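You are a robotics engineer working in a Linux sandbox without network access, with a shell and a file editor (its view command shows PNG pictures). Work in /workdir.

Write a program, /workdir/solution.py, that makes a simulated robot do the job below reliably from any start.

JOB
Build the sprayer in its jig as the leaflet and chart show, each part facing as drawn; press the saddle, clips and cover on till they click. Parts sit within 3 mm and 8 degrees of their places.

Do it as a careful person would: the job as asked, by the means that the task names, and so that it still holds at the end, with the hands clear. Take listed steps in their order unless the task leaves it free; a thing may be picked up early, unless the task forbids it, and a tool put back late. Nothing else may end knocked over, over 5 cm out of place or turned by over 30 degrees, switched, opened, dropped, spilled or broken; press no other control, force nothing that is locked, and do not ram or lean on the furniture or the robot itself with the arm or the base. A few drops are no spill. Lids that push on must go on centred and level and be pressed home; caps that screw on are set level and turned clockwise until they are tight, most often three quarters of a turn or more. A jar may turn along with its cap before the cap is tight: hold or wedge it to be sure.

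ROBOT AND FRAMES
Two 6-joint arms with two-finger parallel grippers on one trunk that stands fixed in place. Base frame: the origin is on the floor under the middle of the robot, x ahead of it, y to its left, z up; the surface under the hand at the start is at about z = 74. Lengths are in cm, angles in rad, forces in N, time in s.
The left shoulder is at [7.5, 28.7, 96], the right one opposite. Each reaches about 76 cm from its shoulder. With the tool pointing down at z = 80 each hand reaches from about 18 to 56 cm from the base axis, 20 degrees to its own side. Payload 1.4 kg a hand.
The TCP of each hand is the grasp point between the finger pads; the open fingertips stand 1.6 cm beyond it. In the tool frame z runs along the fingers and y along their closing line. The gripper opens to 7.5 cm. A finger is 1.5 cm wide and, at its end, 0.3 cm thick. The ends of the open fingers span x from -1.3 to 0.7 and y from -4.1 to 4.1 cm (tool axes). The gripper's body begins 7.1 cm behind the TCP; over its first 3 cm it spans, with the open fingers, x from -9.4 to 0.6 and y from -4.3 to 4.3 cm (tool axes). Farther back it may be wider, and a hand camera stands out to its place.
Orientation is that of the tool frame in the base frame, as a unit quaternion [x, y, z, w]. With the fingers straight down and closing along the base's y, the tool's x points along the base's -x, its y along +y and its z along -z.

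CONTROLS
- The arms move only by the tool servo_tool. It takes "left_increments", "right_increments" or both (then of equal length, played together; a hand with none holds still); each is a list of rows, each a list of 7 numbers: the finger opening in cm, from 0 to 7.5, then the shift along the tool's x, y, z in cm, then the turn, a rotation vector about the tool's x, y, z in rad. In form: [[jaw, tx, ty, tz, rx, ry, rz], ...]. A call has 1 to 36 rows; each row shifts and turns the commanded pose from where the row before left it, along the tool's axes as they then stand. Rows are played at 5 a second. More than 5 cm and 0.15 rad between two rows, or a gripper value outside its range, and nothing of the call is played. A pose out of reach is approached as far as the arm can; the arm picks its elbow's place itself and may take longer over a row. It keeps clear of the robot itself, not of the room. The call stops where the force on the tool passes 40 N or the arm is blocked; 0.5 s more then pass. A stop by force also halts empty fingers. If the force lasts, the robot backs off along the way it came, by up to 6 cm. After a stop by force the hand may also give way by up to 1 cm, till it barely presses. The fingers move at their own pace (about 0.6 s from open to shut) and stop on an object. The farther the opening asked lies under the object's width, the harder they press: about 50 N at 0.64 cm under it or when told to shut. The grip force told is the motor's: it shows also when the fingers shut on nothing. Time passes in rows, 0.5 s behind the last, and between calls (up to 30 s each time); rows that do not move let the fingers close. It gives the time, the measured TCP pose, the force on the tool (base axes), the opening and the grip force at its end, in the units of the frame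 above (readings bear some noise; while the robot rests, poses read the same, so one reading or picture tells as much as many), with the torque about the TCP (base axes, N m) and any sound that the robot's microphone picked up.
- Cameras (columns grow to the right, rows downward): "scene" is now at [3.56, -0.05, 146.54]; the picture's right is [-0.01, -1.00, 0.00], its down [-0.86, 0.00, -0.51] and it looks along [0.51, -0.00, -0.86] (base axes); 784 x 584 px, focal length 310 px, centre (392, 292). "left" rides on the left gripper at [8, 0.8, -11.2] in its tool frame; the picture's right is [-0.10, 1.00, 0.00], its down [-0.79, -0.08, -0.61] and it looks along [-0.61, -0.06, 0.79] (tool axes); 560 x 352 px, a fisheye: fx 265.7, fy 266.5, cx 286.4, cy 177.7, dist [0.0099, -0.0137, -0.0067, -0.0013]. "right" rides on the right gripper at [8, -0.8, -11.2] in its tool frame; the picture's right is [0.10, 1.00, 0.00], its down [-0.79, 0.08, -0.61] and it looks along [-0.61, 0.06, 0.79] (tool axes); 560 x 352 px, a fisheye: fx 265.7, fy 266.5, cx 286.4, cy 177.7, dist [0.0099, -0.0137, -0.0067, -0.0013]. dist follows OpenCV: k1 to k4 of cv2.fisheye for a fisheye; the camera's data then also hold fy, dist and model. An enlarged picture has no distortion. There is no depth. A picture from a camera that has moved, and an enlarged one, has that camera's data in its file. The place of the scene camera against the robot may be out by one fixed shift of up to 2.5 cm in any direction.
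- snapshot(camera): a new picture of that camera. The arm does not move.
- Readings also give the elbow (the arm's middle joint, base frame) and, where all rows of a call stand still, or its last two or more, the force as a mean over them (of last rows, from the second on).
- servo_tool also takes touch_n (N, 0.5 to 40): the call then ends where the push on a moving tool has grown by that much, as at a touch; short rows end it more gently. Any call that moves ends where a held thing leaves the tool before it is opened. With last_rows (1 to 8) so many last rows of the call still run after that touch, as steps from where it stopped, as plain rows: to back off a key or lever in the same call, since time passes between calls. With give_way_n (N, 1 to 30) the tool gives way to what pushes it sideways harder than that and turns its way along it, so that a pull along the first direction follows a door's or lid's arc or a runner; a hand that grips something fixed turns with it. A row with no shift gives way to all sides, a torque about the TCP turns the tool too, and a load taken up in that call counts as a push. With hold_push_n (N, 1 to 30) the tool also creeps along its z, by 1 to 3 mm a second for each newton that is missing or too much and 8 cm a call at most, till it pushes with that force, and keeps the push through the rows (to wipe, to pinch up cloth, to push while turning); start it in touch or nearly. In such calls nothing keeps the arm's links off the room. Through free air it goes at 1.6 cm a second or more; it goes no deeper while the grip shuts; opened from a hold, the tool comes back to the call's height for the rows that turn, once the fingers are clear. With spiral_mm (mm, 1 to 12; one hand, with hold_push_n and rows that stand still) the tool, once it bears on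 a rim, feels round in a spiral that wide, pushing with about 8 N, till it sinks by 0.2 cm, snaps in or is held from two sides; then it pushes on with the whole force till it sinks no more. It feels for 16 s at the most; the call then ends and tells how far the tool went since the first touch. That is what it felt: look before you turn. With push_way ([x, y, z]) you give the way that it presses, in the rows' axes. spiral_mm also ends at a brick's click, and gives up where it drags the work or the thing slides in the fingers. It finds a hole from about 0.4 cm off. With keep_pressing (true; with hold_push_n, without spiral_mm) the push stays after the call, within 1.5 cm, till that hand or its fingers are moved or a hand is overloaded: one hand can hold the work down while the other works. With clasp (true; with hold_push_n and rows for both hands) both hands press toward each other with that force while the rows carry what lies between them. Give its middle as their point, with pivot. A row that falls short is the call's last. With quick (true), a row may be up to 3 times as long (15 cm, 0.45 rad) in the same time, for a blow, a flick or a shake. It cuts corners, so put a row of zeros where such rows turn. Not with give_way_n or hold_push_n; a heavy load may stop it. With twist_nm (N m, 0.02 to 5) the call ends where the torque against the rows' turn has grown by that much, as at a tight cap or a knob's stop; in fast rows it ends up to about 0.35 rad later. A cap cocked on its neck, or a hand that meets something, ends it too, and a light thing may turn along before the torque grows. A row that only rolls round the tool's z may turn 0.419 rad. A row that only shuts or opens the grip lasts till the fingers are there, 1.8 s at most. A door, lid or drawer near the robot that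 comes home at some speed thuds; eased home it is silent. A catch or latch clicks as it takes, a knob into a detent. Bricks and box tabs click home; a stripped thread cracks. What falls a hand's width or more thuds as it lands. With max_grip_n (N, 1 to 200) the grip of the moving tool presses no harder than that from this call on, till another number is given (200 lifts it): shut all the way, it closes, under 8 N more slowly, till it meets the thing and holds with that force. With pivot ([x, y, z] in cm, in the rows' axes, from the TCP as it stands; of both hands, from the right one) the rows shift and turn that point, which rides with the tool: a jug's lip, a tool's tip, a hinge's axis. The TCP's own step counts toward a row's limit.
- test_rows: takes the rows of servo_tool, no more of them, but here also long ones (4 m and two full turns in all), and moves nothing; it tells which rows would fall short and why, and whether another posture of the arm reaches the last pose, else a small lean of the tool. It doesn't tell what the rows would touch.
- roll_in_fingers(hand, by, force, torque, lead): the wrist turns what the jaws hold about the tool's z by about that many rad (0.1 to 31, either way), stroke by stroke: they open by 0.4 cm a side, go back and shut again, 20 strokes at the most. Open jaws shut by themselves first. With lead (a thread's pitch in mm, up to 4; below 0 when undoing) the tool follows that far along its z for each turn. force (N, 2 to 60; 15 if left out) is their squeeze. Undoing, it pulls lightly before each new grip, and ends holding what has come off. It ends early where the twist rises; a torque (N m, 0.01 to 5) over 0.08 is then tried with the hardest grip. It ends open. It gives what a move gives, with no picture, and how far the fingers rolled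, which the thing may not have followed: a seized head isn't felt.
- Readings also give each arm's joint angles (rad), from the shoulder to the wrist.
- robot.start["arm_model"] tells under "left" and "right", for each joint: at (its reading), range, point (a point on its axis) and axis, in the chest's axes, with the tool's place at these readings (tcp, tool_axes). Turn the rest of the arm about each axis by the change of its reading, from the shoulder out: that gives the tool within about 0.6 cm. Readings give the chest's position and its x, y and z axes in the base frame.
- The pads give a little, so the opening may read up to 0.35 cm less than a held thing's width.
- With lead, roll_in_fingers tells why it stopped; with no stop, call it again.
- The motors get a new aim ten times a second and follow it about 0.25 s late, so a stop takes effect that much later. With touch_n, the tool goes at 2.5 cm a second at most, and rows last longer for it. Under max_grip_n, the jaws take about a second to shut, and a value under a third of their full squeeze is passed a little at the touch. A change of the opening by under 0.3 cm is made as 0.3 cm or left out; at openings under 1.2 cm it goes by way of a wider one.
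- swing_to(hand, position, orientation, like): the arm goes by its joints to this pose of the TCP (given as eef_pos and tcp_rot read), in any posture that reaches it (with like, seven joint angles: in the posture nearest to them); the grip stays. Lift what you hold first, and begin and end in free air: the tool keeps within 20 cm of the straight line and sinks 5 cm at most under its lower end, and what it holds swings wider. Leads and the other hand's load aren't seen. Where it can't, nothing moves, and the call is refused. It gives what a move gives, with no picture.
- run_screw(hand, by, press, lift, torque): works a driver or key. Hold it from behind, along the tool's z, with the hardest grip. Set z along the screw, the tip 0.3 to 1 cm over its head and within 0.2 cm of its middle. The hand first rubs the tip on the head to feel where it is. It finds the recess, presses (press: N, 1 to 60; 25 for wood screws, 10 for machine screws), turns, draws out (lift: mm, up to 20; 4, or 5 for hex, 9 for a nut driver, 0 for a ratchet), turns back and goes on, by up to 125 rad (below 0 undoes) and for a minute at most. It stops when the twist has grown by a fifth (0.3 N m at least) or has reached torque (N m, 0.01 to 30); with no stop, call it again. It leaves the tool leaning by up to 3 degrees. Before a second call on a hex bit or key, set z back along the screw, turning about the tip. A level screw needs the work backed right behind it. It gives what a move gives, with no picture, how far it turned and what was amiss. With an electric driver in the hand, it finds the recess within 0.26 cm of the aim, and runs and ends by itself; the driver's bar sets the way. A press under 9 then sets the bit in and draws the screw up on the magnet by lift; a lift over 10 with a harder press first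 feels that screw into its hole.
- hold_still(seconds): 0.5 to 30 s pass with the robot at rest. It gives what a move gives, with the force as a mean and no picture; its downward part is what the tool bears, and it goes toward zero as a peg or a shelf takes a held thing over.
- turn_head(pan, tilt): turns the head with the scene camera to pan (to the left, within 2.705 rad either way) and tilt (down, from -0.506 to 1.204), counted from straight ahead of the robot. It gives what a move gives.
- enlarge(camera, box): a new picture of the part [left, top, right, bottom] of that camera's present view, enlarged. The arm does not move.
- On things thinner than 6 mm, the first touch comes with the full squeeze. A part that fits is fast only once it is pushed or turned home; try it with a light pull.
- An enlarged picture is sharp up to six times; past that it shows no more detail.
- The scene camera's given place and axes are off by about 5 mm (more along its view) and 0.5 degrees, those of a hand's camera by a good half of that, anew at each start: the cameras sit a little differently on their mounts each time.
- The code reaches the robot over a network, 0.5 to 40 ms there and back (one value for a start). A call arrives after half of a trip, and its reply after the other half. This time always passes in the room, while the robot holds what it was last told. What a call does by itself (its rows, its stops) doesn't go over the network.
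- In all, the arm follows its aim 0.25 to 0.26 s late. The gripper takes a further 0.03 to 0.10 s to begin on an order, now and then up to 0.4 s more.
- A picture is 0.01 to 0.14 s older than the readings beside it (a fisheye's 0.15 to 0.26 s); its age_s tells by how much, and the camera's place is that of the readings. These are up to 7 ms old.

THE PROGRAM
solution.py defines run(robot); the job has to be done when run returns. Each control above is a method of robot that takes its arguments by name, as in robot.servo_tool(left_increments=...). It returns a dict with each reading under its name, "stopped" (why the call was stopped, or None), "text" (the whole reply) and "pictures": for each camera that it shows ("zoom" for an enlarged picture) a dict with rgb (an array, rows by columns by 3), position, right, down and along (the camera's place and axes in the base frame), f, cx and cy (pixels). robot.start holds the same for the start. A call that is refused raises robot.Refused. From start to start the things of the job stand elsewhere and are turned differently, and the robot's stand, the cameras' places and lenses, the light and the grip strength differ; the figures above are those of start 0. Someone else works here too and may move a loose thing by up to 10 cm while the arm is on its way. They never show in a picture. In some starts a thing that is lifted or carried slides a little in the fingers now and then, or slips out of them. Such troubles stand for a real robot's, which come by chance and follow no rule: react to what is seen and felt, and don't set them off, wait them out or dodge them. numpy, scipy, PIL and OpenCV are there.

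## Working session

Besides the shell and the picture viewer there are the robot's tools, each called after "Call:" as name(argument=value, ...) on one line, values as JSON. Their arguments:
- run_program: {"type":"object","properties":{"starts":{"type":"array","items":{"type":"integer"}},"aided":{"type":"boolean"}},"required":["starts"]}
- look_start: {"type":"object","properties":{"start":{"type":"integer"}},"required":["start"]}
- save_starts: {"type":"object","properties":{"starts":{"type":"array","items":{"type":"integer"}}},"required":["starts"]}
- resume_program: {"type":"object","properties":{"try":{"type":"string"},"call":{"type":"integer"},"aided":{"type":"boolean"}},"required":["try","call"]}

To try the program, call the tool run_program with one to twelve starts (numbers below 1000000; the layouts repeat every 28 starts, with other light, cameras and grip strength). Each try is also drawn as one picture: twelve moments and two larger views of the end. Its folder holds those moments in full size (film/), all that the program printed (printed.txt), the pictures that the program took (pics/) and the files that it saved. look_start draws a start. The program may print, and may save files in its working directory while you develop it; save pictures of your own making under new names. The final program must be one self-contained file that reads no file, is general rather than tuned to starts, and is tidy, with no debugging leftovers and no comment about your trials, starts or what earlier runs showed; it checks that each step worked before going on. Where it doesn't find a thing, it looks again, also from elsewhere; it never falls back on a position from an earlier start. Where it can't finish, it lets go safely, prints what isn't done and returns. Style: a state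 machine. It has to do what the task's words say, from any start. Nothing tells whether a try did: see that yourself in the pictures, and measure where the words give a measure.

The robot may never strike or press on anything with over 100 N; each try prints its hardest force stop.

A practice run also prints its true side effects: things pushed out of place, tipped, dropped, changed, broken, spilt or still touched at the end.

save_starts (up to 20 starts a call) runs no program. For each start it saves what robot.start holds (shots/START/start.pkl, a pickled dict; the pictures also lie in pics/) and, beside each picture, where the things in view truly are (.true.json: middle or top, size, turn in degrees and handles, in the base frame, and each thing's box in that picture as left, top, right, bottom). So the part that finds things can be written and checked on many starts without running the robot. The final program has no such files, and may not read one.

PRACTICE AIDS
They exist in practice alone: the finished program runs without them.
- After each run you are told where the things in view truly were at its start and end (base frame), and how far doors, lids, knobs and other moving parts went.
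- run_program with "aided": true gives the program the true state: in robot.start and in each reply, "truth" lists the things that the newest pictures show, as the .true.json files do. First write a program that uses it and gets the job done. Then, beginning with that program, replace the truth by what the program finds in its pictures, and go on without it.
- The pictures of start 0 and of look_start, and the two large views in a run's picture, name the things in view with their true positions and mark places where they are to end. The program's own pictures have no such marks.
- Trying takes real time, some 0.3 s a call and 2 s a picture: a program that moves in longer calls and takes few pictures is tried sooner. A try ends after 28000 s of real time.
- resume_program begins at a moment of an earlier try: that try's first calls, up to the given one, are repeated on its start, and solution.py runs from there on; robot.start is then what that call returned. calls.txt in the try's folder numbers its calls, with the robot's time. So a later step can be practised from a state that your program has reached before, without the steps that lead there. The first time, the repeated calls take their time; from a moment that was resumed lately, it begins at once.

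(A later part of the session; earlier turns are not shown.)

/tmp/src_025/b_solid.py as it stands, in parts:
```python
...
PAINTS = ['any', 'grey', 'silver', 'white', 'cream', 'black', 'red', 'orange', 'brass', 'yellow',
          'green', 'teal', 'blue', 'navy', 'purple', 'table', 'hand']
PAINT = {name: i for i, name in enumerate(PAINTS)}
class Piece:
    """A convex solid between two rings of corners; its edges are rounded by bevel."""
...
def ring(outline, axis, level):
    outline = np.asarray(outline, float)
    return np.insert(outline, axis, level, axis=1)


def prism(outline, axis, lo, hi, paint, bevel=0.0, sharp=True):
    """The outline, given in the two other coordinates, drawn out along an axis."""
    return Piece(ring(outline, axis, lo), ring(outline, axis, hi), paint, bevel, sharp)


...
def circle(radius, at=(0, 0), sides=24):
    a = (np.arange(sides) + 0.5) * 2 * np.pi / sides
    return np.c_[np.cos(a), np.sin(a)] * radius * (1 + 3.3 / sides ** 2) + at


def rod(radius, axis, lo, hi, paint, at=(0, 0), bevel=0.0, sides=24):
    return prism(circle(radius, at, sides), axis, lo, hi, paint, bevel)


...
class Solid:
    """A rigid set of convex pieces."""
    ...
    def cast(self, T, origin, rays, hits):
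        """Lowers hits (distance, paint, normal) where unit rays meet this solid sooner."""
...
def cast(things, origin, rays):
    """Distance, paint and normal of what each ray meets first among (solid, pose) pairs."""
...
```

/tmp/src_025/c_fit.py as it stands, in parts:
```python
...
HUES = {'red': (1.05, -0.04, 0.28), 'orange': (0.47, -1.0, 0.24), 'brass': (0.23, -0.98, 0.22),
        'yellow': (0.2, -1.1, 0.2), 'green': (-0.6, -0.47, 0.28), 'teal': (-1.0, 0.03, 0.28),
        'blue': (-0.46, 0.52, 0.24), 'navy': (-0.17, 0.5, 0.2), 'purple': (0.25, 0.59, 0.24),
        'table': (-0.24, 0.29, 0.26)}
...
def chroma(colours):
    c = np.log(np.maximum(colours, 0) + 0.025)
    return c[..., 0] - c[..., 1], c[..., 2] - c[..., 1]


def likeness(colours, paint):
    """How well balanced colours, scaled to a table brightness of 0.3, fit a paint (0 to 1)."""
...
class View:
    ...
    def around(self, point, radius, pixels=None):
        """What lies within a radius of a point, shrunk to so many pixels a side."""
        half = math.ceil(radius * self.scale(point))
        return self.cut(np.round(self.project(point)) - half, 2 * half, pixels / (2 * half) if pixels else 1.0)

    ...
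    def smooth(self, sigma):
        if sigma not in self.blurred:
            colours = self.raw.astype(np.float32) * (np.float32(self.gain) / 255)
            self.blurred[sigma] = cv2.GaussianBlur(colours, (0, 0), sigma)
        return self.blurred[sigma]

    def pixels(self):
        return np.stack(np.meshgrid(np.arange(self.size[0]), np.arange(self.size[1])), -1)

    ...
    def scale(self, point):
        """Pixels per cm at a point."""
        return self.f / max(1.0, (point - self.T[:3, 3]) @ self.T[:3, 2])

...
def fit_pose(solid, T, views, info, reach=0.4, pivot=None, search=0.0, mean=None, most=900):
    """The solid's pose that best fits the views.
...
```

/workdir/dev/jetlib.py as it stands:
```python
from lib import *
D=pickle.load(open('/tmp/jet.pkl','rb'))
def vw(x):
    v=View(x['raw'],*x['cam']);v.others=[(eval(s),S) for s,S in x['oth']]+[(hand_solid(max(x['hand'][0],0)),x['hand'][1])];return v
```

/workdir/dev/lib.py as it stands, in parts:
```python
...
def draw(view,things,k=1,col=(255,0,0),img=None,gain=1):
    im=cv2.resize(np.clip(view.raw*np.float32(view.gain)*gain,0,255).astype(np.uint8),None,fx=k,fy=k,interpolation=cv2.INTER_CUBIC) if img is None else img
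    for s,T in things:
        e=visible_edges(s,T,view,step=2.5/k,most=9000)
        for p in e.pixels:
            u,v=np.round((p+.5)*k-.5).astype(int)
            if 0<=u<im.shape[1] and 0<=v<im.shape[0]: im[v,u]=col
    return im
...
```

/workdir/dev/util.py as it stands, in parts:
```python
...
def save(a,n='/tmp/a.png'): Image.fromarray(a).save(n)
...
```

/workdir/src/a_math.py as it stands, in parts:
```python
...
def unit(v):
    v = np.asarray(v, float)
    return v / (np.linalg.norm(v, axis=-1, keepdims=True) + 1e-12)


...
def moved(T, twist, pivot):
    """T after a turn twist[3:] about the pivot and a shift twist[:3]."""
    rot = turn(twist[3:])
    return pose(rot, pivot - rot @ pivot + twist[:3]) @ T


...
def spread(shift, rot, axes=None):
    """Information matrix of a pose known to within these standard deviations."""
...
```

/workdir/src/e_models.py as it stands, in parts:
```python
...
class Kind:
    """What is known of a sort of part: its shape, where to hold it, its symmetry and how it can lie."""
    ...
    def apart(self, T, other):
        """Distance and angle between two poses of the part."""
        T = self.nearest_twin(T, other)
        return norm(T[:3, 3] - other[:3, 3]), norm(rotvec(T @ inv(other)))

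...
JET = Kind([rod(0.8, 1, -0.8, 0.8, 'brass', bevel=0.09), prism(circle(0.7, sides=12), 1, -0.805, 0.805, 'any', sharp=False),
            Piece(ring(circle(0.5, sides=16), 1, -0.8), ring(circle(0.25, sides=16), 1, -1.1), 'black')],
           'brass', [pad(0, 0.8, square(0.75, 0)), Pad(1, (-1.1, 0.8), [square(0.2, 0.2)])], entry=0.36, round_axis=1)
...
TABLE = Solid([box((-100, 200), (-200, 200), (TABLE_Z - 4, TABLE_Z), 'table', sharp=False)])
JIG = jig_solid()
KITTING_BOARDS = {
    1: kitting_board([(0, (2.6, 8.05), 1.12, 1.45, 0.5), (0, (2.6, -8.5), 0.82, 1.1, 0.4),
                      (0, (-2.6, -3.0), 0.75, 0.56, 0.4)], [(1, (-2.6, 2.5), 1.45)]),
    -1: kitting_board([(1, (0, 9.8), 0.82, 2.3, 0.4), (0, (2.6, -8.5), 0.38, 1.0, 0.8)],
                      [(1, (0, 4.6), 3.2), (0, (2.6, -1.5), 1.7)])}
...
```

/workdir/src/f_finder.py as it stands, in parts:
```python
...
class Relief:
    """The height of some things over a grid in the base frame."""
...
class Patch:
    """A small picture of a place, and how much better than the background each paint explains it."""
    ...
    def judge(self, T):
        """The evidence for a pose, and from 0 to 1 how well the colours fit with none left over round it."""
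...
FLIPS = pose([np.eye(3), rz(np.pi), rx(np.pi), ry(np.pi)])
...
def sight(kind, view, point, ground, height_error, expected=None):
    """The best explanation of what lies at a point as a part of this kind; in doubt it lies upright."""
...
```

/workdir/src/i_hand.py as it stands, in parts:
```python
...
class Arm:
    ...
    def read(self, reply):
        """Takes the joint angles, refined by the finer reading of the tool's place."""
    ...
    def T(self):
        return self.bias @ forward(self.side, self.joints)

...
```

```bash
cd /workdir; cat src/i_hand.py
```

```text
# ---------------------------------------------------------------- moving an arm and looking with its camera

# For each joint: its backlash, how far its friction lets it trail its command, and its stiffness in N cm.
PLAY = np.array([0.002, 0, 0, 0, 0.002, 0])
TRAIL = np.array([0.002, 0.0065, 0.005, 0.004, 0.004, 0.003])
STIFFNESS = np.array([8000, 8000, 8000, 1000, 1000, 1000])
LEANS = np.array([moved(pose(), np.r_[0, 0, 0, angle * DEG * unit(axis)], 0.8 * EZ)
                  for angle in range(8) for axis in itertools.product((0, -1, 1), repeat=3) if any(axis)])


class Stopped(Exception):
    """A move did not run to its end."""


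class Arm:
    """One arm. Its poses are corrected by the calibration, and near the work by a bias that the camera measures."""

    def __init__(self, robot, name):
        self.robot, self.name, self.side = robot, name, SIDES[name]
        self.offsets, self.mount, self.bias = np.zeros(6), camera_mount(self.side), pose()
        lens = robot.start['pictures'][name]
        self.lens = lens['f'], np.array([lens['cx'], lens['cy']]), np.array(lens['rgb'].shape[1::-1])
        self.links = None
        self.read(robot.start)
        self.command = self.motors
        self.jaw, self.parked, self.clicks = WIDE_OPEN, False, 0

    def read(self, reply):
        """Takes the joint angles, refined by the finer reading of the tool's place."""
        angles = np.delete(reply[self.name + '_joint angles'], 2)
        place = np.array(reply[self.name + '_eef_pos'])
        J = jacobian(self.side, angles, place)[:3]
        miss = place - forward(self.side, angles)[:3, 3]
        self.motors = angles + J.T @ np.linalg.solve(J @ J.T + 200 * np.eye(3), miss)
        self.links = self.motors if self.links is None else np.clip(self.links, self.motors - PLAY, self.motors + PLAY)
        self.gap, self.force = reply[self.name + '_finger_gap'], np.array(reply[self.name + '_contact_force'])

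    @property
    def joints(self):
        return self.links + sag(self.side, self.links) + self.offsets

    @property
    def T(self):
        return self.bias @ forward(self.side, self.joints)

    def send(self, rows, **options):
        for first in range(0, len(rows), 36):
            reply = self.robot.servo_tool(**{self.name + '_increments': rows[first:first + 36]}, **options)
            self.read(reply)
            self.clicks += len(re.findall('snap|click', str(reply.get('heard'))))
            note_reply(reply)  #dev
            if reply['stopped'] or 'out of reach' in reply['text']:
                self.command = self.motors
                raise Stopped(reply['stopped'])

    def resume(self):
        """After a stop, lets the arm and the fingers come to rest."""
        self.send([[self.jaw] + [0.0] * 6] * 4)
        self.command = self.motors

    def play(self, commands, pace, rest=1):
        """Commands the motors through these angles, easing in and out, at up to pace cm a row."""
        commands = np.vstack([self.command, np.clip(commands, JOINT_LO + 0.03, JOINT_HI - 0.03)])
        tools = forward(self.side, commands)
        cost = [max(norm(step[:3, 3]) / pace, norm(rotvec(step)) / min(0.12, 0.06 * pace), 1e-6)
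                for step in inv(tools[:-1]) @ tools[1:]]
        marks, count = np.r_[0, np.cumsum(cost)], math.ceil(sum(cost))
        speeds = np.r_[0.3, 0.7, np.ones(count - 2), 0.7, 0.3] if count > 1 else np.ones(1)
        times = np.r_[0, np.cumsum(speeds)] * marks[-1] / speeds.sum()
        tools = forward(self.side, np.stack([np.interp(times, marks, angles) for angles in commands.T], 1))
        rows = [[self.jaw, *step[:3, 3].tolist(), *rotvec(step).tolist()] for step in inv(tools[:-1]) @ tools[1:]]
        self.command, self.parked = commands[-1], False
        self.send(rows + [[self.jaw] + [0.0] * 6] * rest)

    def follow(self, waypoints, pace, learn=0.0):
        """Moves the joints through these angles; each first takes up its backlash and its friction.

        In free air, a share of what they miss is learnt as an error in where their command is believed to be.
        """
        lead = self.motors - self.links + np.clip(self.command - self.motors, -TRAIL, TRAIL)
        commands, last = [], self.links
        for links in waypoints - self.offsets - sag(self.side, waypoints - self.offsets):
            lead = np.where(np.abs(links - last) > 2e-4, np.sign(links - last) * (TRAIL + 0.8 * PLAY), lead)
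            commands += [last + lead] * (not commands) + [links + lead]
            last = links
        self.play(commands, pace)
        self.command = self.command - learn * np.clip(last - self.links, -0.008, 0.008)

    def attainable(self, goal):
        """The goal, leaned about the fingertips as little as it takes for the arm to reach it."""
        tools = goal @ LEANS
        return tools[reachable(self.side, inv(self.bias) @ tools).argmax()]

    def relax(self):
        """Takes back whatever push the command still has."""
        self.play([self.motors + np.clip(self.command - self.motors, -TRAIL, TRAIL)], 1.0, 0)

    def line(self, goal, pace=1.2, learn=0.0):
        """Moves the tool in a straight line."""
        start, goal = self.T, self.attainable(goal)
        tools = np.array([blend(start, goal, f) for f in np.linspace(0, 1, 2 + int(norm((goal - start)[:3, 3])))[1:]])
        self.follow(inverse(self.side, inv(self.bias) @ tools)[0], pace, learn)

    def wrist_turn(self, shift, yaw=0.0):
        """The turn of the last three joints that shifts the tool over the table and turns it about the vertical."""
        J = jacobian(self.side, self.joints, self.T[:3, 3])[[0, 1, 5], 3:] * [[1], [1], [8]]
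        return np.r_[0, 0, 0, np.linalg.solve(J.T @ J + 2 * np.eye(3), J.T @ [shift[0], shift[1], 8 * yaw])]

    def steer(self, goal, within, learn=0.0):
        """Turns the wrist till the tool is over the goal, unless it is already; tells whether it was."""
        error = twist_between(self.T, goal, self.T[:3, 3])
        there = norm(error[:2]) < within and abs(error[5]) < within / 6
        if not there:
            self.follow((self.joints + self.wrist_turn(error, error[5]))[None], 1.0, learn)
        return there

    def settle(self, goal, within=0.05, height=0.15):
        """Corrects the tool's place till it is at the goal; the last bit is left to the wrist."""
        goal = self.attainable(goal)
        for _ in range(5):
            error = twist_between(self.T, goal, goal[:3, 3])
            if abs(error[2]) > height or norm(error[:2]) > 0.35 or norm(error[3:5]) > 0.025:
                self.line(goal, learn=0.4)
            elif self.steer(goal, within, 0.6):
                return

    def reach(self, goal, within=0.05, height=0.15):
        self.line(goal)
        self.settle(goal, within, height)

    def travel(self, goal, relief, load=np.zeros((0, 3)), clearance=2.0):
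        """Swings to a pose by the joints, lifting the hand and its load over what stands in the way."""
        self.bias = pose()
        goal = self.attainable(goal)
        fingers = [finger_cloud(gap, 0, FINGER_CORNERS) for gap in (self.gap, self.jaw)]
        cloud = np.vstack([BODY_POINTS[self.side], *fingers, load])
        share = np.linspace(0, 1, 61)[:, None]
        direct = forward(self.side, self.joints + share * (inverse(self.side, goal)[0] - self.joints))
        inward = unit((shoulder(self.side) - direct[:, :3, 3]) * (1, 1, 0)) * np.sin(np.pi * share)
        routes = []
        for pull in (0, 5, 10, 15):
            tools = shifted(direct, pull * inward)
            lift = np.maximum(0, relief.sunk(apply(tools, cloud), 1.2) + clearance)
            routes.append((lift.max() + 0.2 * pull, tools, lift))
        _, tools, lift = min(routes, key=lambda route: route[0])
        height = np.pad(tools[:, 2, 3] + lift, 1, 'edge')
        height = np.max([height[:-2], height[1:-1], height[2:]], 0)
        tools[:, 2, 3] = np.minimum(np.maximum.accumulate(height), np.maximum.accumulate(height[::-1])[::-1])
        self.follow(inverse(self.side, np.concatenate([tools, [goal]]))[0], 3.0 if len(load) else 4.2, 0.3)
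        if norm((self.T - goal)[:3, 3]) > 1.0:
            note('TRAVEL MISS', (self.T - goal)[:3, 3])  #dev
            self.resume()

    def park(self, relief):
        """Moves the hand out of the other's way and out of the scene camera's view."""
        if not self.parked:
            self.travel(pose(DOWN, (24, 58 * self.side, 100)), relief, clearance=4.0)
            self.parked = True

    def set_jaw(self, opening, force=None):
        self.jaw = float(np.clip(opening, 0, WIDE_OPEN))
        self.send([[self.jaw] + [0.0] * 6] * 3, **({'max_grip_n': force} if force else {}))

    def push(self, force, point, pace=0.8):
        """Sets the command as far beyond the present one as it takes to press on a point with this force."""
        torques = jacobian(self.side, self.joints, point)[:3].T @ force
        self.play(self.command + np.linspace(0, 1, 5)[1:, None] * torques / STIFFNESS, pace, 2)

    def press(self, point, force):
        """Presses down on a point, lightly at first and then with this force; tells whether something clicked.

        The soft joints leave the tool so far behind its command that the robot may call the arm blocked.
        """
        touching, self.clicks = self.command, 0
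        try:
            self.push(-4.0 * EZ, point)
            note('push', (self.T[:3, 3] - point), self.force, self.clicks)  #dev
            if force > 4 and not self.clicks:
                self.push((4.0 - force) * EZ, point, 3.0)
                note('push', (self.T[:3, 3] - point), self.force, self.clicks)  #dev
        except Stopped:
            self.resume()
        self.play([touching], 1.5)
        return self.clicks > 0

    def correct(self, change, view):
        """Takes it that the hand, and the view that it has just taken, truly lie changed by so much."""
        self.bias, view.T = change @ self.bias, change @ view.T
        view.others[-1] = self.hand()

    def hand(self):
        return hand_solid(max(self.gap, 0)), self.T

    def camera(self):
        return self.T @ self.mount

    def look(self, point, radius, others):
        """An enlarged view of what lies within a radius of a point, with the things known to be in it."""
        to = apply(inv(self.camera()), point)
        f, centre, size = self.lens
        half = np.array([f * min(0.62, math.atan(radius / norm(to))), 10])
        centre = np.clip(centre + f * angle_between(to, EZ) * unit(to[:2]), half, size - half)
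        box = np.rint(np.r_[centre - half, centre + half]).astype(int).tolist()
        view = View.of(self.robot.enlarge(camera=self.name, box=box)['pictures']['zoom'])
        view.T, view.others = self.camera(), others + [self.hand()]
        return view


# ---------------------------------------------------------------- calibration

Glimpse = namedtuple('Glimpse', 'arm links whiten camera')


class Calibration:
    """Finds the joints' offsets, the cameras' mounts and the jig's place from views of the jig and the fingers."""
    POSTURES = [(15, 0, 0, 12), (5, 0, 55, 11), (20, 0, -60, 10), (35, 0, 10, 8), (0, 18, -35, 8), (25, -15, 85, 8),
                (30, 15, -90, 8), (-10, -15, 15, 8), (25, 0, 35, 9), (25, 0, -30, 9), (40, 0, 60, 9), (40, 0, -60, 9)]
    JIG_SCALE = 0.993
    DOUBT = np.r_[np.tile(np.repeat([0.035, 0.25, 0.006], [6, 3, 3]), 2), 2.0, 2.0, 0.015]

    def __init__(self, arms, bench):
        self.arms, self.bench, self.first_guess = arms, bench, bench.jig
        self.jig_views, self.finger_views = [], []
        self.unknowns = np.zeros(len(self.DOUBT))

    def viewpoints(self, arm):
        """Poses over the jig, turned many ways, from which the hand's camera looks at it."""
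        for tilt, roll, yaw, height in self.POSTURES:
            middle = self.bench.jig[:3, 3]
            heading = math.atan2(*(middle - shoulder(arm.side))[1::-1])
            rot = rz(heading) @ ry(-tilt * DEG) @ rx(arm.side * roll * DEG) @ rz(arm.side * yaw * DEG) @ DOWN
            camera = pose(rot, height * EZ) @ camera_mount(arm.side)
            aim = camera[:3, 3] - camera[:3, 2] * camera[2, 3] / camera[2, 2]
            T = pose(rot, middle - 0.7 * aim + height * EZ)
            q, slack = inverse(arm.side, T)
            if slack > 1.5 and np.minimum(q - JOINT_LO, JOINT_HI - q).min() > 0.12:
                yield T

    def observe(self, arm):
        """Measures the jig and the fingers from where the arm stands; tells whether the jig was found."""
        jig = self.bench.jig
        view = arm.look(jig[:3, 3], 15, [(TABLE, pose()), (JIG, jig)])
        hand, view.others = view.others[2], [view.others[0], view.others[2]]
        small, tcp = view.cut(np.zeros(2), view.size, 0.5), arm.T[:3, 3]
        fit = fit_pose(JIG, jig, [small], spread(2.5, 0.08), reach=1.5, pivot=tcp, search=3.5, most=400)
        for reach, picture in ((0.6, small), (0.2, view)):
            fit = fit_pose(JIG, fit.T, [picture], spread(2.5, 0.08), reach=reach, pivot=tcp)
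        if fit.score < 0.45:
            return False
        links, camera = arm.joints - arm.offsets, inv(fit.T) @ view.T
        camera[:3, 3] *= self.JIG_SCALE
        self.jig_views.append(Glimpse(arm, links, self.whitener(fit, 0.05, 0.002), camera))
        view.others = [(TABLE, pose()), (JIG, fit.T)]
        fit = fit_pose(*hand, [view], spread(0.4, 0.02), reach=0.25, pivot=tcp, search=0.6)
        if fit.score > 0.5 and fit.count > 20:
            self.finger_views.append(Glimpse(arm, links, self.whitener(fit, 0.1, 0.03), inv(fit.T) @ view.T))
        self.solve()
        return True

    @staticmethod
    def whitener(fit, shift, rot):
        return np.linalg.inv(np.linalg.cholesky(np.linalg.inv(fit.info) + np.linalg.inv(spread(shift, rot))))

    def adopt(self, unknowns):
        for arm, own in zip(self.arms.values(), unknowns[:24].reshape(2, 12)):
            arm.offsets, arm.mount = own[:6], camera_mount(arm.side) @ pose(turn(own[9:]), own[6:9])
        self.bench.jig = moved(self.first_guess, np.r_[unknowns[24:26], 0, 0, 0, unknowns[26]], self.first_guess[:3, 3])

    def misfits(self, unknowns):
        self.adopt(unknowns)
        rows = []
        for views in (self.jig_views, self.finger_views):
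            for arm, links, whiten, camera in views:
                tool = forward(arm.side, links + arm.offsets)
                seen = (self.bench.jig if views is self.jig_views else tool) @ camera
                rows.append(whiten @ twist_between(tool @ arm.mount, seen, tool[:3, 3]))
        return np.array(rows)

    def solve(self):
        weights = 1.0
        for _ in range(3):
            misfits = self.misfits(self.unknowns)
            slopes = np.stack([((self.misfits(self.unknowns + 0.01 * step) - misfits) * weights).ravel() / 0.01
                               for step in np.diag(self.DOUBT)], 1)
            change = np.linalg.solve(slopes.T @ slopes + np.eye(len(self.DOUBT)),
                                     -slopes.T @ (misfits * weights).ravel() - self.unknowns / self.DOUBT)
            self.unknowns = self.unknowns + change * self.DOUBT
            weights = 1 / np.sqrt(1 + (self.misfits(self.unknowns) ** 2).sum(1, keepdims=True) / 25)
```

```bash
cd /workdir/dev; cat > j1.py <<'E'
from jetlib import *
import lib
S=Solid([rod(0.8,1,-0.8,0.8,'brass',bevel=0.09),prism(circle(0.66,sides=12),1,0.7,0.805,'red',sharp=False),prism(circle(0.7,sides=12),1,-0.805,-0.7,'green',sharp=False),
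  Piece(ring(circle(0.5,sides=16),1,-0.8),ring(circle(0.25,sides=16),1,-1.1),'black')])
acc={}
for x in D:
    if x['wrong'] or x['q']<0.2 or (x['run'].endswith('start12') and x['n']==477): continue
    v=vw(x);c=v.around(x['T'][:3,3],1.6,64)
    rays=c.rays(c.pixels()).reshape(-1,3)
    d,p,n=cast([(S,x['T'])]+c.others,c.T[:3,3],rays)
    p=p.reshape(64,64);col=c.smooth(0.4)
    for nm in('brass','red','green','black'):
        m=cv2.erode((p==PAINT[nm]).astype(np.uint8),np.ones((3,3)))>0
        if m.sum()>12:
            u,vv=chroma(col[m]);l=col[m].mean(1)
            acc.setdefault((x['what'],nm),[]).append([np.median(u),np.median(vv),np.median(l),np.percentile(vv,10),np.percentile(vv,90),likeness(col[m],PAINT['brass']).mean(),likeness(col[m],PAINT['black']).mean()])
np.set_printoptions(precision=2,suppress=True,linewidth=200)
for k in sorted(acc):
    a=np.array(acc[k]);print(k,len(a));print(np.percentile(a,[5,50,95],axis=0))
E
python3 j1.py
```

```text
('held', 'black') 45
[[-0.03 -0.02  0.02 -0.11  0.05  0.    0.8 ]
 [ 0.01  0.03  0.07 -0.02  0.11  0.    0.9 ]
 [ 0.07  0.09  0.15  0.03  0.2   0.01  0.95]]
('held', 'brass') 65
[[ 0.15 -1.03  0.09 -1.2  -0.82  0.71  0.  ]
 [ 0.22 -0.95  0.23 -1.07 -0.71  0.95  0.01]
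 [ 0.27 -0.42  0.34 -0.97 -0.24  0.99  0.09]]
('held', 'green') 10
[[-0.73 -0.71  0.13 -0.74 -0.62  0.    0.  ]
 [-0.37 -0.53  0.21 -0.6  -0.37  0.    0.07]
 [-0.02 -0.09  0.24 -0.34  0.    0.31  0.61]]
('held', 'red') 15
[[-0.11 -1.42  0.12 -1.52 -1.2   0.13  0.  ]
 [ 0.05 -0.83  0.16 -0.85 -0.79  0.7   0.  ]
 [ 0.2  -0.49  0.36 -0.52 -0.46  1.    0.06]]
('placed0', 'black') 17
[[-0.   -0.07  0.08 -0.46 -0.01  0.    0.71]
 [ 0.04 -0.05  0.12 -0.22 -0.    0.03  0.83]
 [ 0.07 -0.01  0.15 -0.07  0.03  0.16  0.95]]
('placed0', 'brass') 28
[[ 0.22 -1.    0.26 -1.1  -0.8   0.94  0.  ]
 [ 0.23 -0.97  0.34 -1.05 -0.71  0.98  0.  ]
 [ 0.24 -0.85  0.39 -0.99 -0.49  0.99  0.01]]
('placed0', 'green') 19
[[-0.67 -0.57  0.11 -0.64 -0.43  0.    0.  ]
 [-0.33 -0.32  0.13 -0.42 -0.28  0.02  0.1 ]
 [-0.15 -0.19  0.26 -0.22 -0.15  0.12  0.48]]
('placed0', 'red') 11
[[ 0.05 -1.12  0.17 -1.19 -1.05  0.04  0.  ]
 [ 0.2  -0.72  0.26 -0.77 -0.64  0.96  0.  ]
 [ 0.21 -0.18  0.34 -0.2  -0.16  1.    0.19]]
('sight', 'black') 59
[[-0.05 -0.01  0.08 -0.03  0.03  0.    0.8 ]
 [ 0.01  0.03  0.14  0.01  0.13  0.    0.92]
 [ 0.04  0.09  0.19  0.07  0.22  0.    0.99]]
('sight', 'brass') 77
[[ 0.18 -1.02  0.24 -1.1  -0.82  0.8   0.  ]
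 [ 0.23 -0.94  0.32 -1.   -0.59  0.91  0.02]
 [ 0.26 -0.75  0.39 -0.89 -0.3   0.99  0.05]]
('sight', 'green') 1
[[-0.09 -0.47  0.14 -0.51 -0.45  0.14  0.07]
 [-0.09 -0.47  0.14 -0.51 -0.45  0.14  0.07]
 [-0.09 -0.47  0.14 -0.51 -0.45  0.14  0.07]]
('sight', 'red') 17
[[-0.11 -0.77  0.12 -0.81 -0.74  0.15  0.  ]
 [-0.03 -0.6   0.14 -0.62 -0.55  0.37  0.01]
 [ 0.19 -0.26  0.63 -0.31 -0.22  0.99  0.36]]
```

```bash
cd /workdir/dev; sed -n 8,123p ../src/b_solid.py; sed -n 1,30p lib.py | cut -c1-200
```

```text
class Piece:
    """A convex solid between two rings of corners; its edges are rounded by bevel."""

    def __init__(self, ring0, ring1, paint, bevel=0.0, sharp=True):
        a, b = np.asarray(ring0, float), np.asarray(ring1, float)
        n = len(a)
        self.corners = np.vstack([a, b])
        self.paint, self.bevel, self.sharp = PAINT[paint], bevel, sharp
        self.middle = self.corners.mean(0)
        self.radius = np.linalg.norm(self.corners - self.middle, axis=1).max()
        i = np.arange(n)
        j = (i + 1) % n
        caps = [np.cross(r - r.mean(0), r[j] - r.mean(0)).sum(0) for r in (a, b)]
        normals = unit(np.vstack([np.cross(b[j] - a, b - a[j]), caps]))
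        on_face = np.vstack([(a + a[j] + b + b[j]) / 4, a.mean(0), b.mean(0)])
        normals *= np.sign(((on_face - self.middle) * normals).sum(1))[:, None]
        self.normals, self.offsets = normals, (on_face * normals).sum(1)
        self.ends = np.r_[np.c_[i, j], np.c_[i, j] + n, np.c_[i, i + n]]
        self.faces = np.r_[np.c_[i, np.full(n, n)], np.c_[i, np.full(n, n + 1)], np.c_[i, (i - 1) % n]]


def ring(outline, axis, level):
    outline = np.asarray(outline, float)
    return np.insert(outline, axis, level, axis=1)


def prism(outline, axis, lo, hi, paint, bevel=0.0, sharp=True):
    """The outline, given in the two other coordinates, drawn out along an axis."""
    return Piece(ring(outline, axis, lo), ring(outline, axis, hi), paint, bevel, sharp)


def rectangle(u, v):
    return [(u[0], v[0]), (u[1], v[0]), (u[1], v[1]), (u[0], v[1])]


def box(x, y, z, paint, bevel=0.0, sharp=True):
    return prism(rectangle(x, y), 2, z[0], z[1], paint, bevel, sharp)


def circle(radius, at=(0, 0), sides=24):
    a = (np.arange(sides) + 0.5) * 2 * np.pi / sides
    return np.c_[np.cos(a), np.sin(a)] * radius * (1 + 3.3 / sides ** 2) + at


def rod(radius, axis, lo, hi, paint, at=(0, 0), bevel=0.0, sides=24):
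    return prism(circle(radius, at, sides), axis, lo, hi, paint, bevel)


def about(middle, half):
    return middle - half, middle + half


class Solid:
    """A rigid set of convex pieces."""

    def __init__(self, pieces):
        self.pieces = pieces
        self.corners = np.vstack([p.corners for p in pieces])
        self.lo, self.hi = self.corners.min(0), self.corners.max(0)
        self.middle = (self.lo + self.hi) / 2
        self.radius = np.linalg.norm(self.corners - self.middle, axis=1).max()
        self.middles = np.array([p.middle for p in pieces])
        self.radii = np.array([p.radius for p in pieces])
        self.paints = np.array([p.paint for p in pieces])
        self.piece_lo = np.array([p.corners.min(0) for p in pieces])
        self.piece_hi = np.array([p.corners.max(0) for p in pieces])
        self.edges = np.vstack([p.corners[p.ends] for p in pieces])
        self.edge_normals = np.vstack([p.normals[p.faces] for p in pieces])
        self.edge_piece = np.concatenate([np.full(len(p.ends), i) for i, p in enumerate(pieces)])
        self.edge_bevel = np.array([p.bevel for p in pieces])[self.edge_piece]
        self.edge_sharp = np.array([p.sharp for p in pieces])[self.edge_piece]
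        self.edge_smooth = (self.edge_normals[:, 0] * self.edge_normals[:, 1]).sum(1) > 0.85

    def cast(self, T, origin, rays, hits):
        """Lowers hits (distance, paint, normal) where unit rays meet this solid sooner."""
        o = apply(inv(T), origin)
        local = rays @ T[:3, :3]
        to = self.middles - o
        reach = np.sqrt(np.maximum((to ** 2).sum(1) - self.radii ** 2, 0))
        reach[reach == 0] = -1e9
        near = to @ local.T > reach[:, None]
        for k in np.flatnonzero(near.any(1)):
            piece, rows = self.pieces[k], np.flatnonzero(near[k])
            slope = local[rows] @ piece.normals.T
            t = (piece.offsets - piece.normals @ o) / np.where(np.abs(slope) < 1e-12, 1e-12, slope)
            entering = np.where(slope < 0, t, -1e9)
            enter, leave = entering.max(1), np.where(slope >= 0, t, 1e9).min(1)
            met = (enter < leave) & (enter > 0) & (enter < hits[0][rows])
            rows = rows[met]
            hits[0][rows], hits[1][rows] = enter[met], piece.paint
            hits[2][rows] = piece.normals[entering[met].argmax(1)] @ T[:3, :3].T

    def clearance(self, points, cap):
        """Distance of local points from this solid, negative inside, at most cap."""
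        out = np.full(len(points), float(cap))
        rows = np.flatnonzero(((points > self.lo - cap) & (points < self.hi + cap)).all(1))
        if not len(rows):
            return out
        points = points[rows]
        near = ((self.piece_hi > points.min(0) - cap) & (self.piece_lo < points.max(0) + cap)).all(1)
        best = out[rows]
        for k in np.flatnonzero(near):
            piece = self.pieces[k]
            best = np.minimum(best, (points @ piece.normals.T - piece.offsets).max(1))
        out[rows] = best
        return out


def cast(things, origin, rays):
    """Distance, paint and normal of what each ray meets first among (solid, pose) pairs."""
    hits = np.full(len(rays), 1e6), np.zeros(len(rays), int), np.zeros((len(rays), 3))
    for solid, T in things:
        solid.cast(T, origin, rays, hits)
    return hits


import glob as _g
for _f in sorted(_g.glob('/workdir/src/[a-z]_*.py')):
    exec(compile(open(_f).read(),_f,'exec'))
from util import load,save,sheet,runpics
import json,pickle,time
np.set_printoptions(precision=3,suppress=True,linewidth=170)
def draw(view,things,k=1,col=(255,0,0),img=None,gain=1):
    im=cv2.resize(np.clip(view.raw*np.float32(view.gain)*gain,0,255).astype(np.uint8),None,fx=k,fy=k,interpolation=cv2.INTER_CUBIC) if img is None else img
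    for s,T in things:
        e=visible_edges(s,T,view,step=2.5/k,most=9000)
        for p in e.pixels:
            u,v=np.round((p+.5)*k-.5).astype(int)
            if 0<=u<im.shape[1] and 0<=v<im.shape[0]: im[v,u]=col
    return im
def bundle(build,par,free,obs,reaches=(.3,.2,.12,.08,.05,.04),psig=.3,verbose=True,others=None):
    """obs: list of [view,T,info,Tmean]; refines poses and model parameters"""
    p0=dict(par);free=list(free);m=len(free)
    for reach in reaches:
        S=build(par);dE=np.stack([(build({**par,k:par[k]+1e-3}).edges-S.edges)/1e-3 for k in free]) if m else np.zeros((0,)+S.edges.shape)
        sets=[]
        for o in obs:
            v,T=o[0],o[1];e=visible_edges(S,T,v,step=3,most=2500)
            if len(e.pixels)<5: sets.append(None);continue
            piv=apply(T,S.middle);J=edge_jacobian(v,e,piv)
            d=dE[:,e.index,0]*(1-e.along[:,None])+dE[:,e.index,1]*e.along[:,None]
            Jp=np.einsum('knj,nj->nk',d@T[:3,:3].T,J[:,:3])
            px=max(3,reach*v.scale(e.points.mean(0)))
            sets.append((e,np.c_[J,Jp],px,piv,*edge_evidence(v,e,px)))
        n=6*len(obs)+m;x=np.zeros(n)
        for share in (.6,.5,.42,.35,.3,.27,.27):
```

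```bash
cd /workdir/dev; cat > j2.py <<'E'
from jetlib import *
import lib,sys
var=sys.argv[1]
if 'olive' not in PAINT: PAINTS.append('olive');PAINT['olive']=len(PAINTS)-1
HUES['olive']=(-0.12,-0.48,0.65)
nose=Piece(ring(circle(0.5, sides=16), 1, -0.8), ring(circle(0.25, sides=16), 1, -1.1), 'black')
body=rod(0.8,1,-0.8,0.8,'brass',bevel=0.09)
if var=='0': P=JET.solid.pieces
if var in 'AC': P=[body,prism(circle(0.7,sides=12),1,-0.805,0.805,'olive',sharp=False),nose]
if var in 'BD': P=[body,prism(circle(0.79,sides=24),1,-0.805,0.805,'olive',sharp=False),nose]
if var in 'CD': HUES['brass']=(0.16,-0.8,0.33)
if var=='E':
    P=[rod(0.8,1,-0.8,0.8,'olive',bevel=0.09),nose]
K=Kind(P,'olive' if var=='E' else 'brass',JET.pads,0.36,round_axis=1)
rng=np.random.default_rng(0);R=[]
for x in D:
    if x['what']!='sight' or (x['run'].endswith('start12') and x['n']==477): continue
    v=vw(x);T=x['T'];ground=Relief([o for o in v.others[:-1] if o[0] is not TABLE and o[0] in (JIG,KITTING_BOARDS[1],KITTING_BOARDS[-1])])
    E=moved(T,np.r_[rng.normal(0,.2,2),0,0,0,rng.normal(0,.08)],T[:3,3])
    if len(R)%2: E=E@FLIPS[1]
    q,S=sight(K,v,E[:3,3],ground,0.15,E)
    f=fit_pose(K.solid,T,[v],spread((.2,.2,.08),(.02,.02,.1)),0.35,search=.3)
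    R.append((q,)+(K.apart(S,T) if S is not None else (9,9))+(f.score,x['run'][-9:],x['n']))
a=np.array([r[:4] for r in R])
print(var,len(a),'q',np.percentile(a[:,0],[0,5,10,50,90]),'score',np.percentile(a[:,3],[0,10,50]),'wrong',[(r[4],r[5],round(r[2],1)) for r in R if r[2]>0.35],'shift',np.percentile(a[:,1],[50,90]))
E
for v in 0 A; do python3 j2.py $v & done; wait;for v in B C; do python3 j2.py $v & done; wait; for v in D E; do python3 j2.py $v & done; wait
```

```text
A 95 q [0.148 0.228 0.265 0.365 0.646] score [0.116 0.329 0.461] wrong [('5_start10', 928, 3.1), ('7_start11', 55, 3.1), ('7_start12', 330, 3.1), ('7_start13', 73, 1.3), ('27_start6', 365, 0.6), ('27_start6', 377, 3.1), ('27_start7', 71, 3.1), ('27_start8', 352, 3.1), ('29_start0', 272, 3.0), ('9_start15', 288, 3.1), ('9_start17', 88, 3.1), ('9_start17', 336, 3.1), ('9_start17', 364, 3.0), ('9_start19', 302, 3.1), ('9_start42', 283, 3.1)] shift [0.109 0.37 ]
0 95 q [0.083 0.094 0.144 0.325 0.645] score [0.116 0.327 0.447] wrong [('5_start10', 928, 3.1), ('7_start11', 55, 3.1), ('7_start12', 330, 3.1), ('7_start12', 344, 1.1), ('7_start12', 347, 1.1), ('7_start13', 73, 1.4), ('27_start6', 350, 2.4), ('27_start7', 71, 3.1), ('9_start17', 76, 3.1), ('9_start17', 88, 3.1), ('9_start17', 109, 3.1), ('9_start17', 334, 3.1), ('9_start17', 336, 3.1), ('9_start19', 302, 3.1), ('9_start34', 317, 2.5), ('9_start34', 331, 2.5), ('9_start34', 333, 1.0), ('9_start40', 329, 2.3), ('9_start40', 331, 1.1)] shift [0.018 0.313]
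C 95 q [0.182 0.247 0.291 0.414 0.686] score [0.152 0.37  0.502] wrong [('25_start3', 311, 3.1), ('7_start11', 55, 3.1), ('7_start12', 330, 3.1), ('7_start13', 73, 1.3), ('27_start6', 365, 0.6), ('27_start7', 71, 3.0), ('27_start8', 352, 3.1), ('29_start0', 272, 3.0), ('9_start17', 109, 3.1), ('9_start17', 350, 3.1), ('9_start17', 364, 3.0), ('9_start19', 302, 3.1), ('9_start42', 283, 3.1)] shift [0.054 0.341]
B 95 q [0.193 0.261 0.284 0.388 0.658] score [0.132 0.374 0.472] wrong [('7_start11', 55, 3.1), ('7_start13', 73, 1.3), ('27_start6', 365, 0.6), ('29_start0', 272, 3.0), ('9_start17', 336, 3.1), ('9_start17', 350, 3.1), ('9_start17', 364, 3.0), ('9_start19', 302, 3.1), ('9_start42', 283, 3.1)] shift [0.069 0.33 ]
E 95 q [0.26  0.299 0.341 0.429 0.55 ] score [0.161 0.453 0.605] wrong [('5_start10', 928, 3.1), ('7_start13', 73, 1.3), ('27_start6', 365, 0.6), ('27_start6', 377, 3.1), ('27_start8', 352, 3.1), ('29_start0', 272, 3.0), ('9_start17', 88, 3.1), ('9_start17', 350, 3.1), ('9_start17', 364, 3.0), ('9_start19', 302, 3.1)] shift [0.091 0.316]
D 95 q [0.216 0.294 0.321 0.43  0.697] score [0.183 0.398 0.508] wrong [('7_start11', 55, 3.1), ('7_start12', 330, 3.1), ('7_start13', 73, 1.3), ('27_start6', 365, 0.6), ('29_start0', 272, 3.0), ('9_start17', 336, 3.1), ('9_start17', 350, 3.1), ('9_start17', 364, 3.0), ('9_start19', 302, 3.1), ('9_start42', 283, 3.1)] shift [0.088 0.322]
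```

```bash
cd /workdir/dev; cat > j3.py <<'E'
exec(open('j2.py').read().split('rng=')[0])
R=[]
for x in D:
    if (x['run'].endswith('start12') and x['n']==477): continue
    v=vw(x);T=x['T']
    fs=[fit_pose(K.solid,S,[v],spread((.2,.2,.08),(.02,.02,.1)),0.35,search=.3) for S in (T,T@FLIPS[1])]
    p=Patch(K,v,T[:3,3],1.3)
    e=[p.judge(f.T)[0] for f in fs]
    e2=[p.judge(S)[0] for S in (fs[1].T@FLIPS[1],fs[1].T)]
    R.append((x['what'],x['run'][-9:],x['n'],e[0],e[0]-e[1],e2[0]-e2[1],fs[0].score-fs[1].score,unit(v.T[:3,3]-T[:3,3])@-T[:3,1]))
for w in('sight','held','placed0'):
    X=[r for r in R if r[0]==w];a=np.array([r[3:] for r in X])
    print(var,w,len(X),'e',np.percentile(a[:,0],[5,50]),'d',np.percentile(a[:,1],[0,5,10,25,50]),'d2',np.percentile(a[:,2],[0,5,10,25,50]),'ds',np.percentile(a[:,3],[0,5,10,25,50]))
    for r in X:
        if r[5]<15: print('   ',r[1],r[2],np.round(r[3:],2))
E
for v in D; do python3 j3.py $v & done; wait
```

```text
D sight 95 e [3429.02  3880.076] d [-158.572   42.728   80.311  209.689  279.624] d2 [-187.332   13.82    91.033  216.626  285.934] ds [-0.153 -0.045 -0.005  0.081  0.163]
    7_start12 330 [3831.32   85.29  -20.34    0.25   -0.38]
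    9_start17 334 [4112.99  -80.05  -85.03    0.06   -0.41]
    9_start17 348 [3575.04 -158.57 -187.33    0.15   -0.25]
    9_start17 350 [3626.34 -107.79 -129.98    0.08   -0.24]
    9_start34 329 [3438.19  -61.83  -44.73    0.1    -0.15]
D held 65 e [2298.983 3823.25 ] d [-29.43   18.121  52.431  71.556 208.417] d2 [-23.593  44.273  54.222  68.995 161.394] ds [-0.225 -0.113 -0.08   0.018  0.081]
    7_start13 414 [3428.04  -29.43  -23.59    0.34   -0.16]
    9_start19 310 [3797.7     3.24   11.32    0.01   -0.04]
D placed0 28 e [3079.281 4034.297] d [ -5.805  37.178  67.673 123.332 174.409] d2 [ 20.166  46.61   70.926 109.529 173.062] ds [-0.081 -0.061 -0.051 -0.01   0.082]
```

```bash
cd /workdir/dev; cat > j4.py <<'E'
exec(open('j2.py').read().split('rng=')[0])
ims=[]
for x in D:
    if (x['run'][-9:],x['n']) in (('9_start17',334),('9_start17',350),('9_start34',329),('7_start12',330),('7_start13',414),('9_start19',310)):
        v=vw(x);T=x['T'];c=v.around(T[:3,3],1.8,200)
        fs=[fit_pose(K.solid,S,[v],spread((.2,.2,.08),(.02,.02,.1)),0.35,search=.3) for S in (T,T@FLIPS[1])]
        ims.append(np.vstack([draw(c,[],gain=1.8),draw(c,[(K.solid,fs[0].T)],gain=1.8),draw(c,[(K.solid,fs[1].T)],gain=1.8)]))
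        p=c.smooth(1.0);u,vv=chroma(p);print(x['run'],x['n'],[(round(float(u[a,b]),2),round(float(vv[a,b]),2),round(float(p[a,b].mean()),2)) for a,b in((130,100),(150,100),(100,100))])
save('/tmp/a.png',np.hstack(ims))
E
python3 j4.py D
```

```text
027_start12 330 [(0.2, -0.98, 0.37), (-0.28, 0.31, 0.29), (0.04, -0.62, 0.63)]
027_start13 414 [(0.25, -1.0, 0.25), (0.19, -0.77, 0.19), (0.25, -0.99, 0.4)]
029_start17 334 [(0.24, -1.02, 0.27), (0.23, -1.02, 0.26), (0.24, -1.01, 0.29)]
029_start17 350 [(0.23, -0.99, 0.28), (0.18, -0.79, 0.19), (0.22, -1.01, 0.35)]
029_start19 310 [(0.26, -1.1, 0.3), (0.01, -0.01, 0.48), (0.18, -0.92, 0.9)]
029_start34 329 [(0.25, -1.03, 0.34), (-0.09, 0.13, 0.27), (0.23, -1.01, 0.43)]Traceback (most recent call last):
  File "/workdir/dev/j4.py", line 9, in <module>
    save('/tmp/a.png',np.hstack(ims))
    ~~~~^^^^^^^^^^^^^^^^^^^^^^^^^^^^^
  File "/workdir/dev/util.py", line 21, in save
    def save(a,n='/tmp/a.png'): Image.fromarray(a).save(n)
                                ~~~~~~~~~~~~~~~^^^
    arr = obj.__array_interface__
          ^^^^^^^^^^^^^^^^^^^^^^^
AttributeError: 'str' object has no attribute '__array_interface__'
```

View /tmp/a.png

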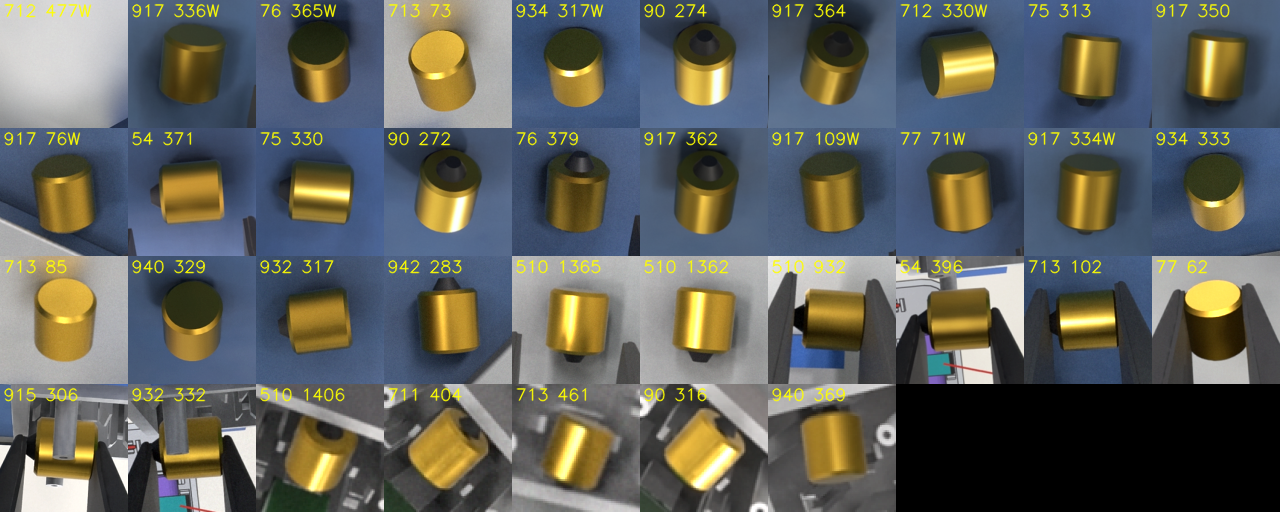

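```bash
cd /workdir/dev; sed -i "s#save('/tmp/a.png',np.hstack(ims))#save(np.hstack(ims))#" j4.py; python3 j4.py D >/dev/null
```

```text
(no output)
```

View /tmp/a.png

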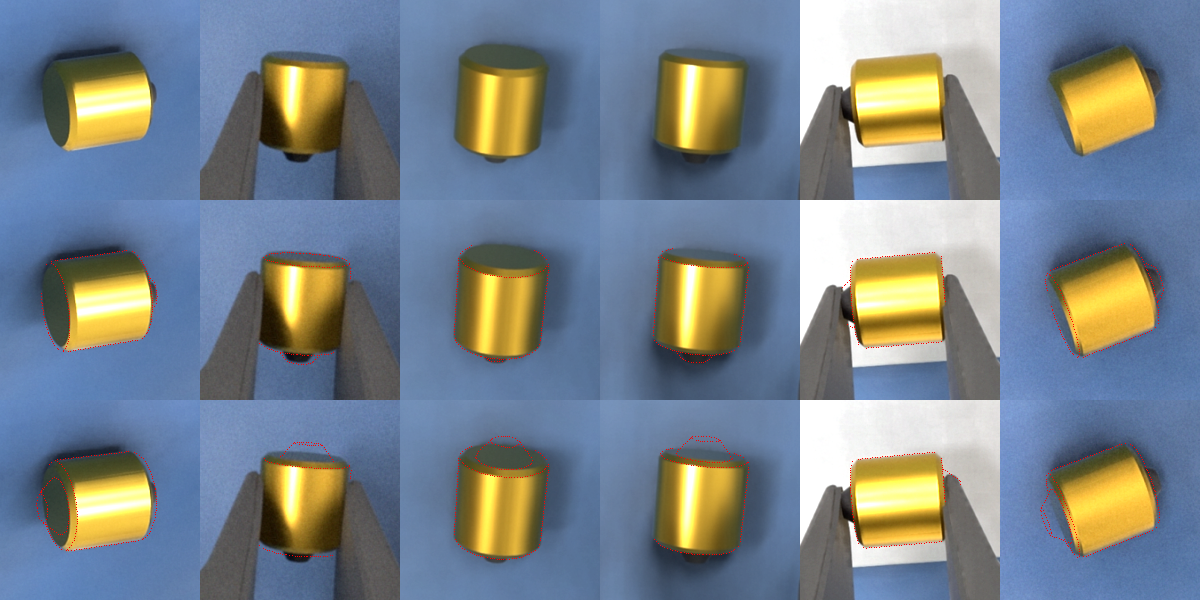

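```bash
cd /workdir/dev; cat > j3.py <<'E'
exec(open('j2.py').read().split('rng=')[0])
R=[];NOSE=Solid([nose]);BODY=Solid(P[:-1])
for x in D:
    if (x['run'].endswith('start12') and x['n']==477): continue
    v=vw(x);T=x['T']
    fs=[fit_pose(K.solid,S,[v],spread((.2,.2,.08),(.02,.02,.1)),0.35,search=.3) for S in (T,T@FLIPS[1])]
    p=Patch(K,v,T[:3,3],1.3)
    e=[p.judge(f.T)[0] for f in fs]
    o=v.others;ns=[]
    for f in fs:
        v.others=o+[(BODY,f.T)];g=fit_pose(NOSE,f.T,[v],spread(.05,.01),0.1);ns.append(g)
    sc=v.scale(T[:3,3])
    R.append((x['what'],x['run'][-9:],x['n'],e[0]-e[1],fs[0].count*(fs[0].score-.35)-fs[1].count*(fs[1].score-.35),ns[0].score,ns[0].count,ns[1].score,ns[1].count,sc))
for w in('sight','held','placed0'):
    X=[r for r in R if r[0]==w];a=np.array([r[3:] for r in X]);dn=a[:,3]*(a[:,2]-.3)-a[:,5]*(a[:,4]-.3)
    q=[0,5,10,25,50]
    print(var,w,len(X),'d',np.percentile(a[:,0],q),'dc',np.percentile(a[:,1],q),'dn',np.percentile(dn,q),'true nose',np.percentile(a[a[:,3]>2,2],q),'false',np.percentile(a[a[:,5]>2,4],[50,90,100]))
    for r,d in zip(X,dn):
        if r[3]<15 or d<1: print('   ',r[1],r[2],np.round(r[3:],2),round(d,1))
E
python3 j3.py D
```

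```text
D sight 95 d [-158.572   42.728   80.311  209.689  279.624] dc [-11.263  -1.219   5.132   8.78   17.03 ] dn [-5.902  1.255  3.458  6.567  8.951] true nose [0.007 0.36  0.398 0.492 0.566] false [0.042 0.253 0.955]
    27_start6 377 [427.58   5.12   0.36  24.52   0.96   4.    74.86] -1.2
    9_start17 90 [451.84   7.18   0.     0.     0.26  24.57  73.23] 0.9
    9_start17 334 [-80.05   6.84   0.86   6.     0.22  42.7   73.94] 7.0
    9_start17 348 [-158.57   16.85    0.75   11.      0.33   39.76   72.86] 4.0
    9_start17 350 [-107.79    9.25    0.47   12.      0.33   40.81   74.19] 0.8
    9_start19 302 [46.26  6.74  0.6  18.    0.52 51.   74.92] -5.9
    9_start34 329 [-61.83  11.79   0.71  12.     0.34  39.94  74.33] 3.4
D held 65 d [-29.43   18.121  52.431  71.556 208.417] dc [-5.525 -4.19  -0.331  3.339  6.358] dn [-2.819 -1.849 -1.526 -0.157  1.378] true nose [0.005 0.054 0.076 0.206 0.465] false [0.097 0.761 1.   ]
    25_start2 350 [217.04  -5.11   0.5    8.     1.     3.    61.92] -0.5
    25_start2 355 [288.85  -3.23   0.4   10.     1.     4.    62.3 ] -1.8
    25_start3 298 [71.9   6.19  0.44  6.    0.    0.   61.91] 0.8
    25_start3 300 [63.24  3.34  0.05  6.    0.3   5.   62.34] -1.5
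    25_start3 304 [54.55  2.5   0.28  4.    0.42  4.   62.25] -0.5
    25_start4 376 [57.04 -2.74  0.05  4.    0.27  3.   62.09] -0.9
    25_start4 394 [62.2   7.6   0.16  7.    0.23  6.   62.32] -0.6
    25_start9 304 [75.36  7.38  0.25  5.    0.57  6.   61.72] -1.9
    25_start9 306 [82.95 10.15  0.09  6.    0.08  6.   62.26] 0.1
    7_start11 61 [174.55   9.36   0.04   7.     0.     0.    61.86] -1.8
    7_start11 387 [295.3    0.42   0.53  11.     0.98   3.    62.5 ] 0.5
    7_start13 102 [55.35  6.18  0.21  5.    0.    0.   61.94] -0.5
    7_start13 414 [-29.43  18.82   0.59   8.     0.36  33.52  62.41] 0.3
    27_start4 370 [51.02  6.36  0.47  4.    0.2   3.   61.86] 1.0
    27_start4 372 [67.78  5.06  0.07  5.    0.05  2.   62.34] -0.6
    27_start4 375 [63.18  4.75  0.47  4.    0.    1.   62.36] 1.0
    27_start5 337 [131.78   4.39   0.47   6.     0.31   1.    62.24] 1.0
    9_start15 300 [94.31  4.41  0.65  3.    0.67  6.   61.89] -1.2
    9_start15 302 [317.83  -5.52   0.     8.     0.02   8.    62.35] -0.2
    9_start15 306 [208.42  -4.43   0.17   8.     0.75   4.    62.42] -2.8
    9_start18 348 [246.62   6.16   0.5   14.     0.8    5.    62.57] 0.3
    9_start19 310 [ 3.24  0.5   0.21  4.    0.68  6.   62.11] -2.6
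    9_start19 312 [44.67  3.49  0.18  4.    0.52  6.   62.18] -1.8
    9_start19 315 [13.11  1.62  0.16  5.    0.58  3.   62.22] -1.6
    9_start32 327 [86.51  5.99  0.08  6.    0.02  3.   62.39] -0.5
    9_start32 329 [12.21 12.98  0.07  2.    0.04  5.   62.05] 0.9
    9_start32 332 [79.46  7.96  0.17  7.    0.08  5.   62.06] 0.2
D placed0 28 d [ -5.805  37.178  67.673 123.332 174.409] dc [-1.629 -0.763  0.121  1.103  2.36 ] dn [-0.923  0.123  0.81   1.696  2.576] true nose [0.243 0.353 0.37  0.526 0.595] false [0.089 0.347 0.678]
    5_start10 1406 [-5.8   0.44  0.68  9.    0.    0.   24.31] 3.4
    7_start13 443 [169.47   0.41   0.24   8.     0.77   1.    21.23] -0.9
    7_start13 461 [111.32   2.25   0.37   4.     0.35  11.    20.16] -0.2
    9_start32 348 [289.08   4.26   1.     1.     0.28   5.59  19.25] 0.8
    9_start40 369 [79.55  0.89  0.37  5.    0.23  7.   21.09] 0.8
```

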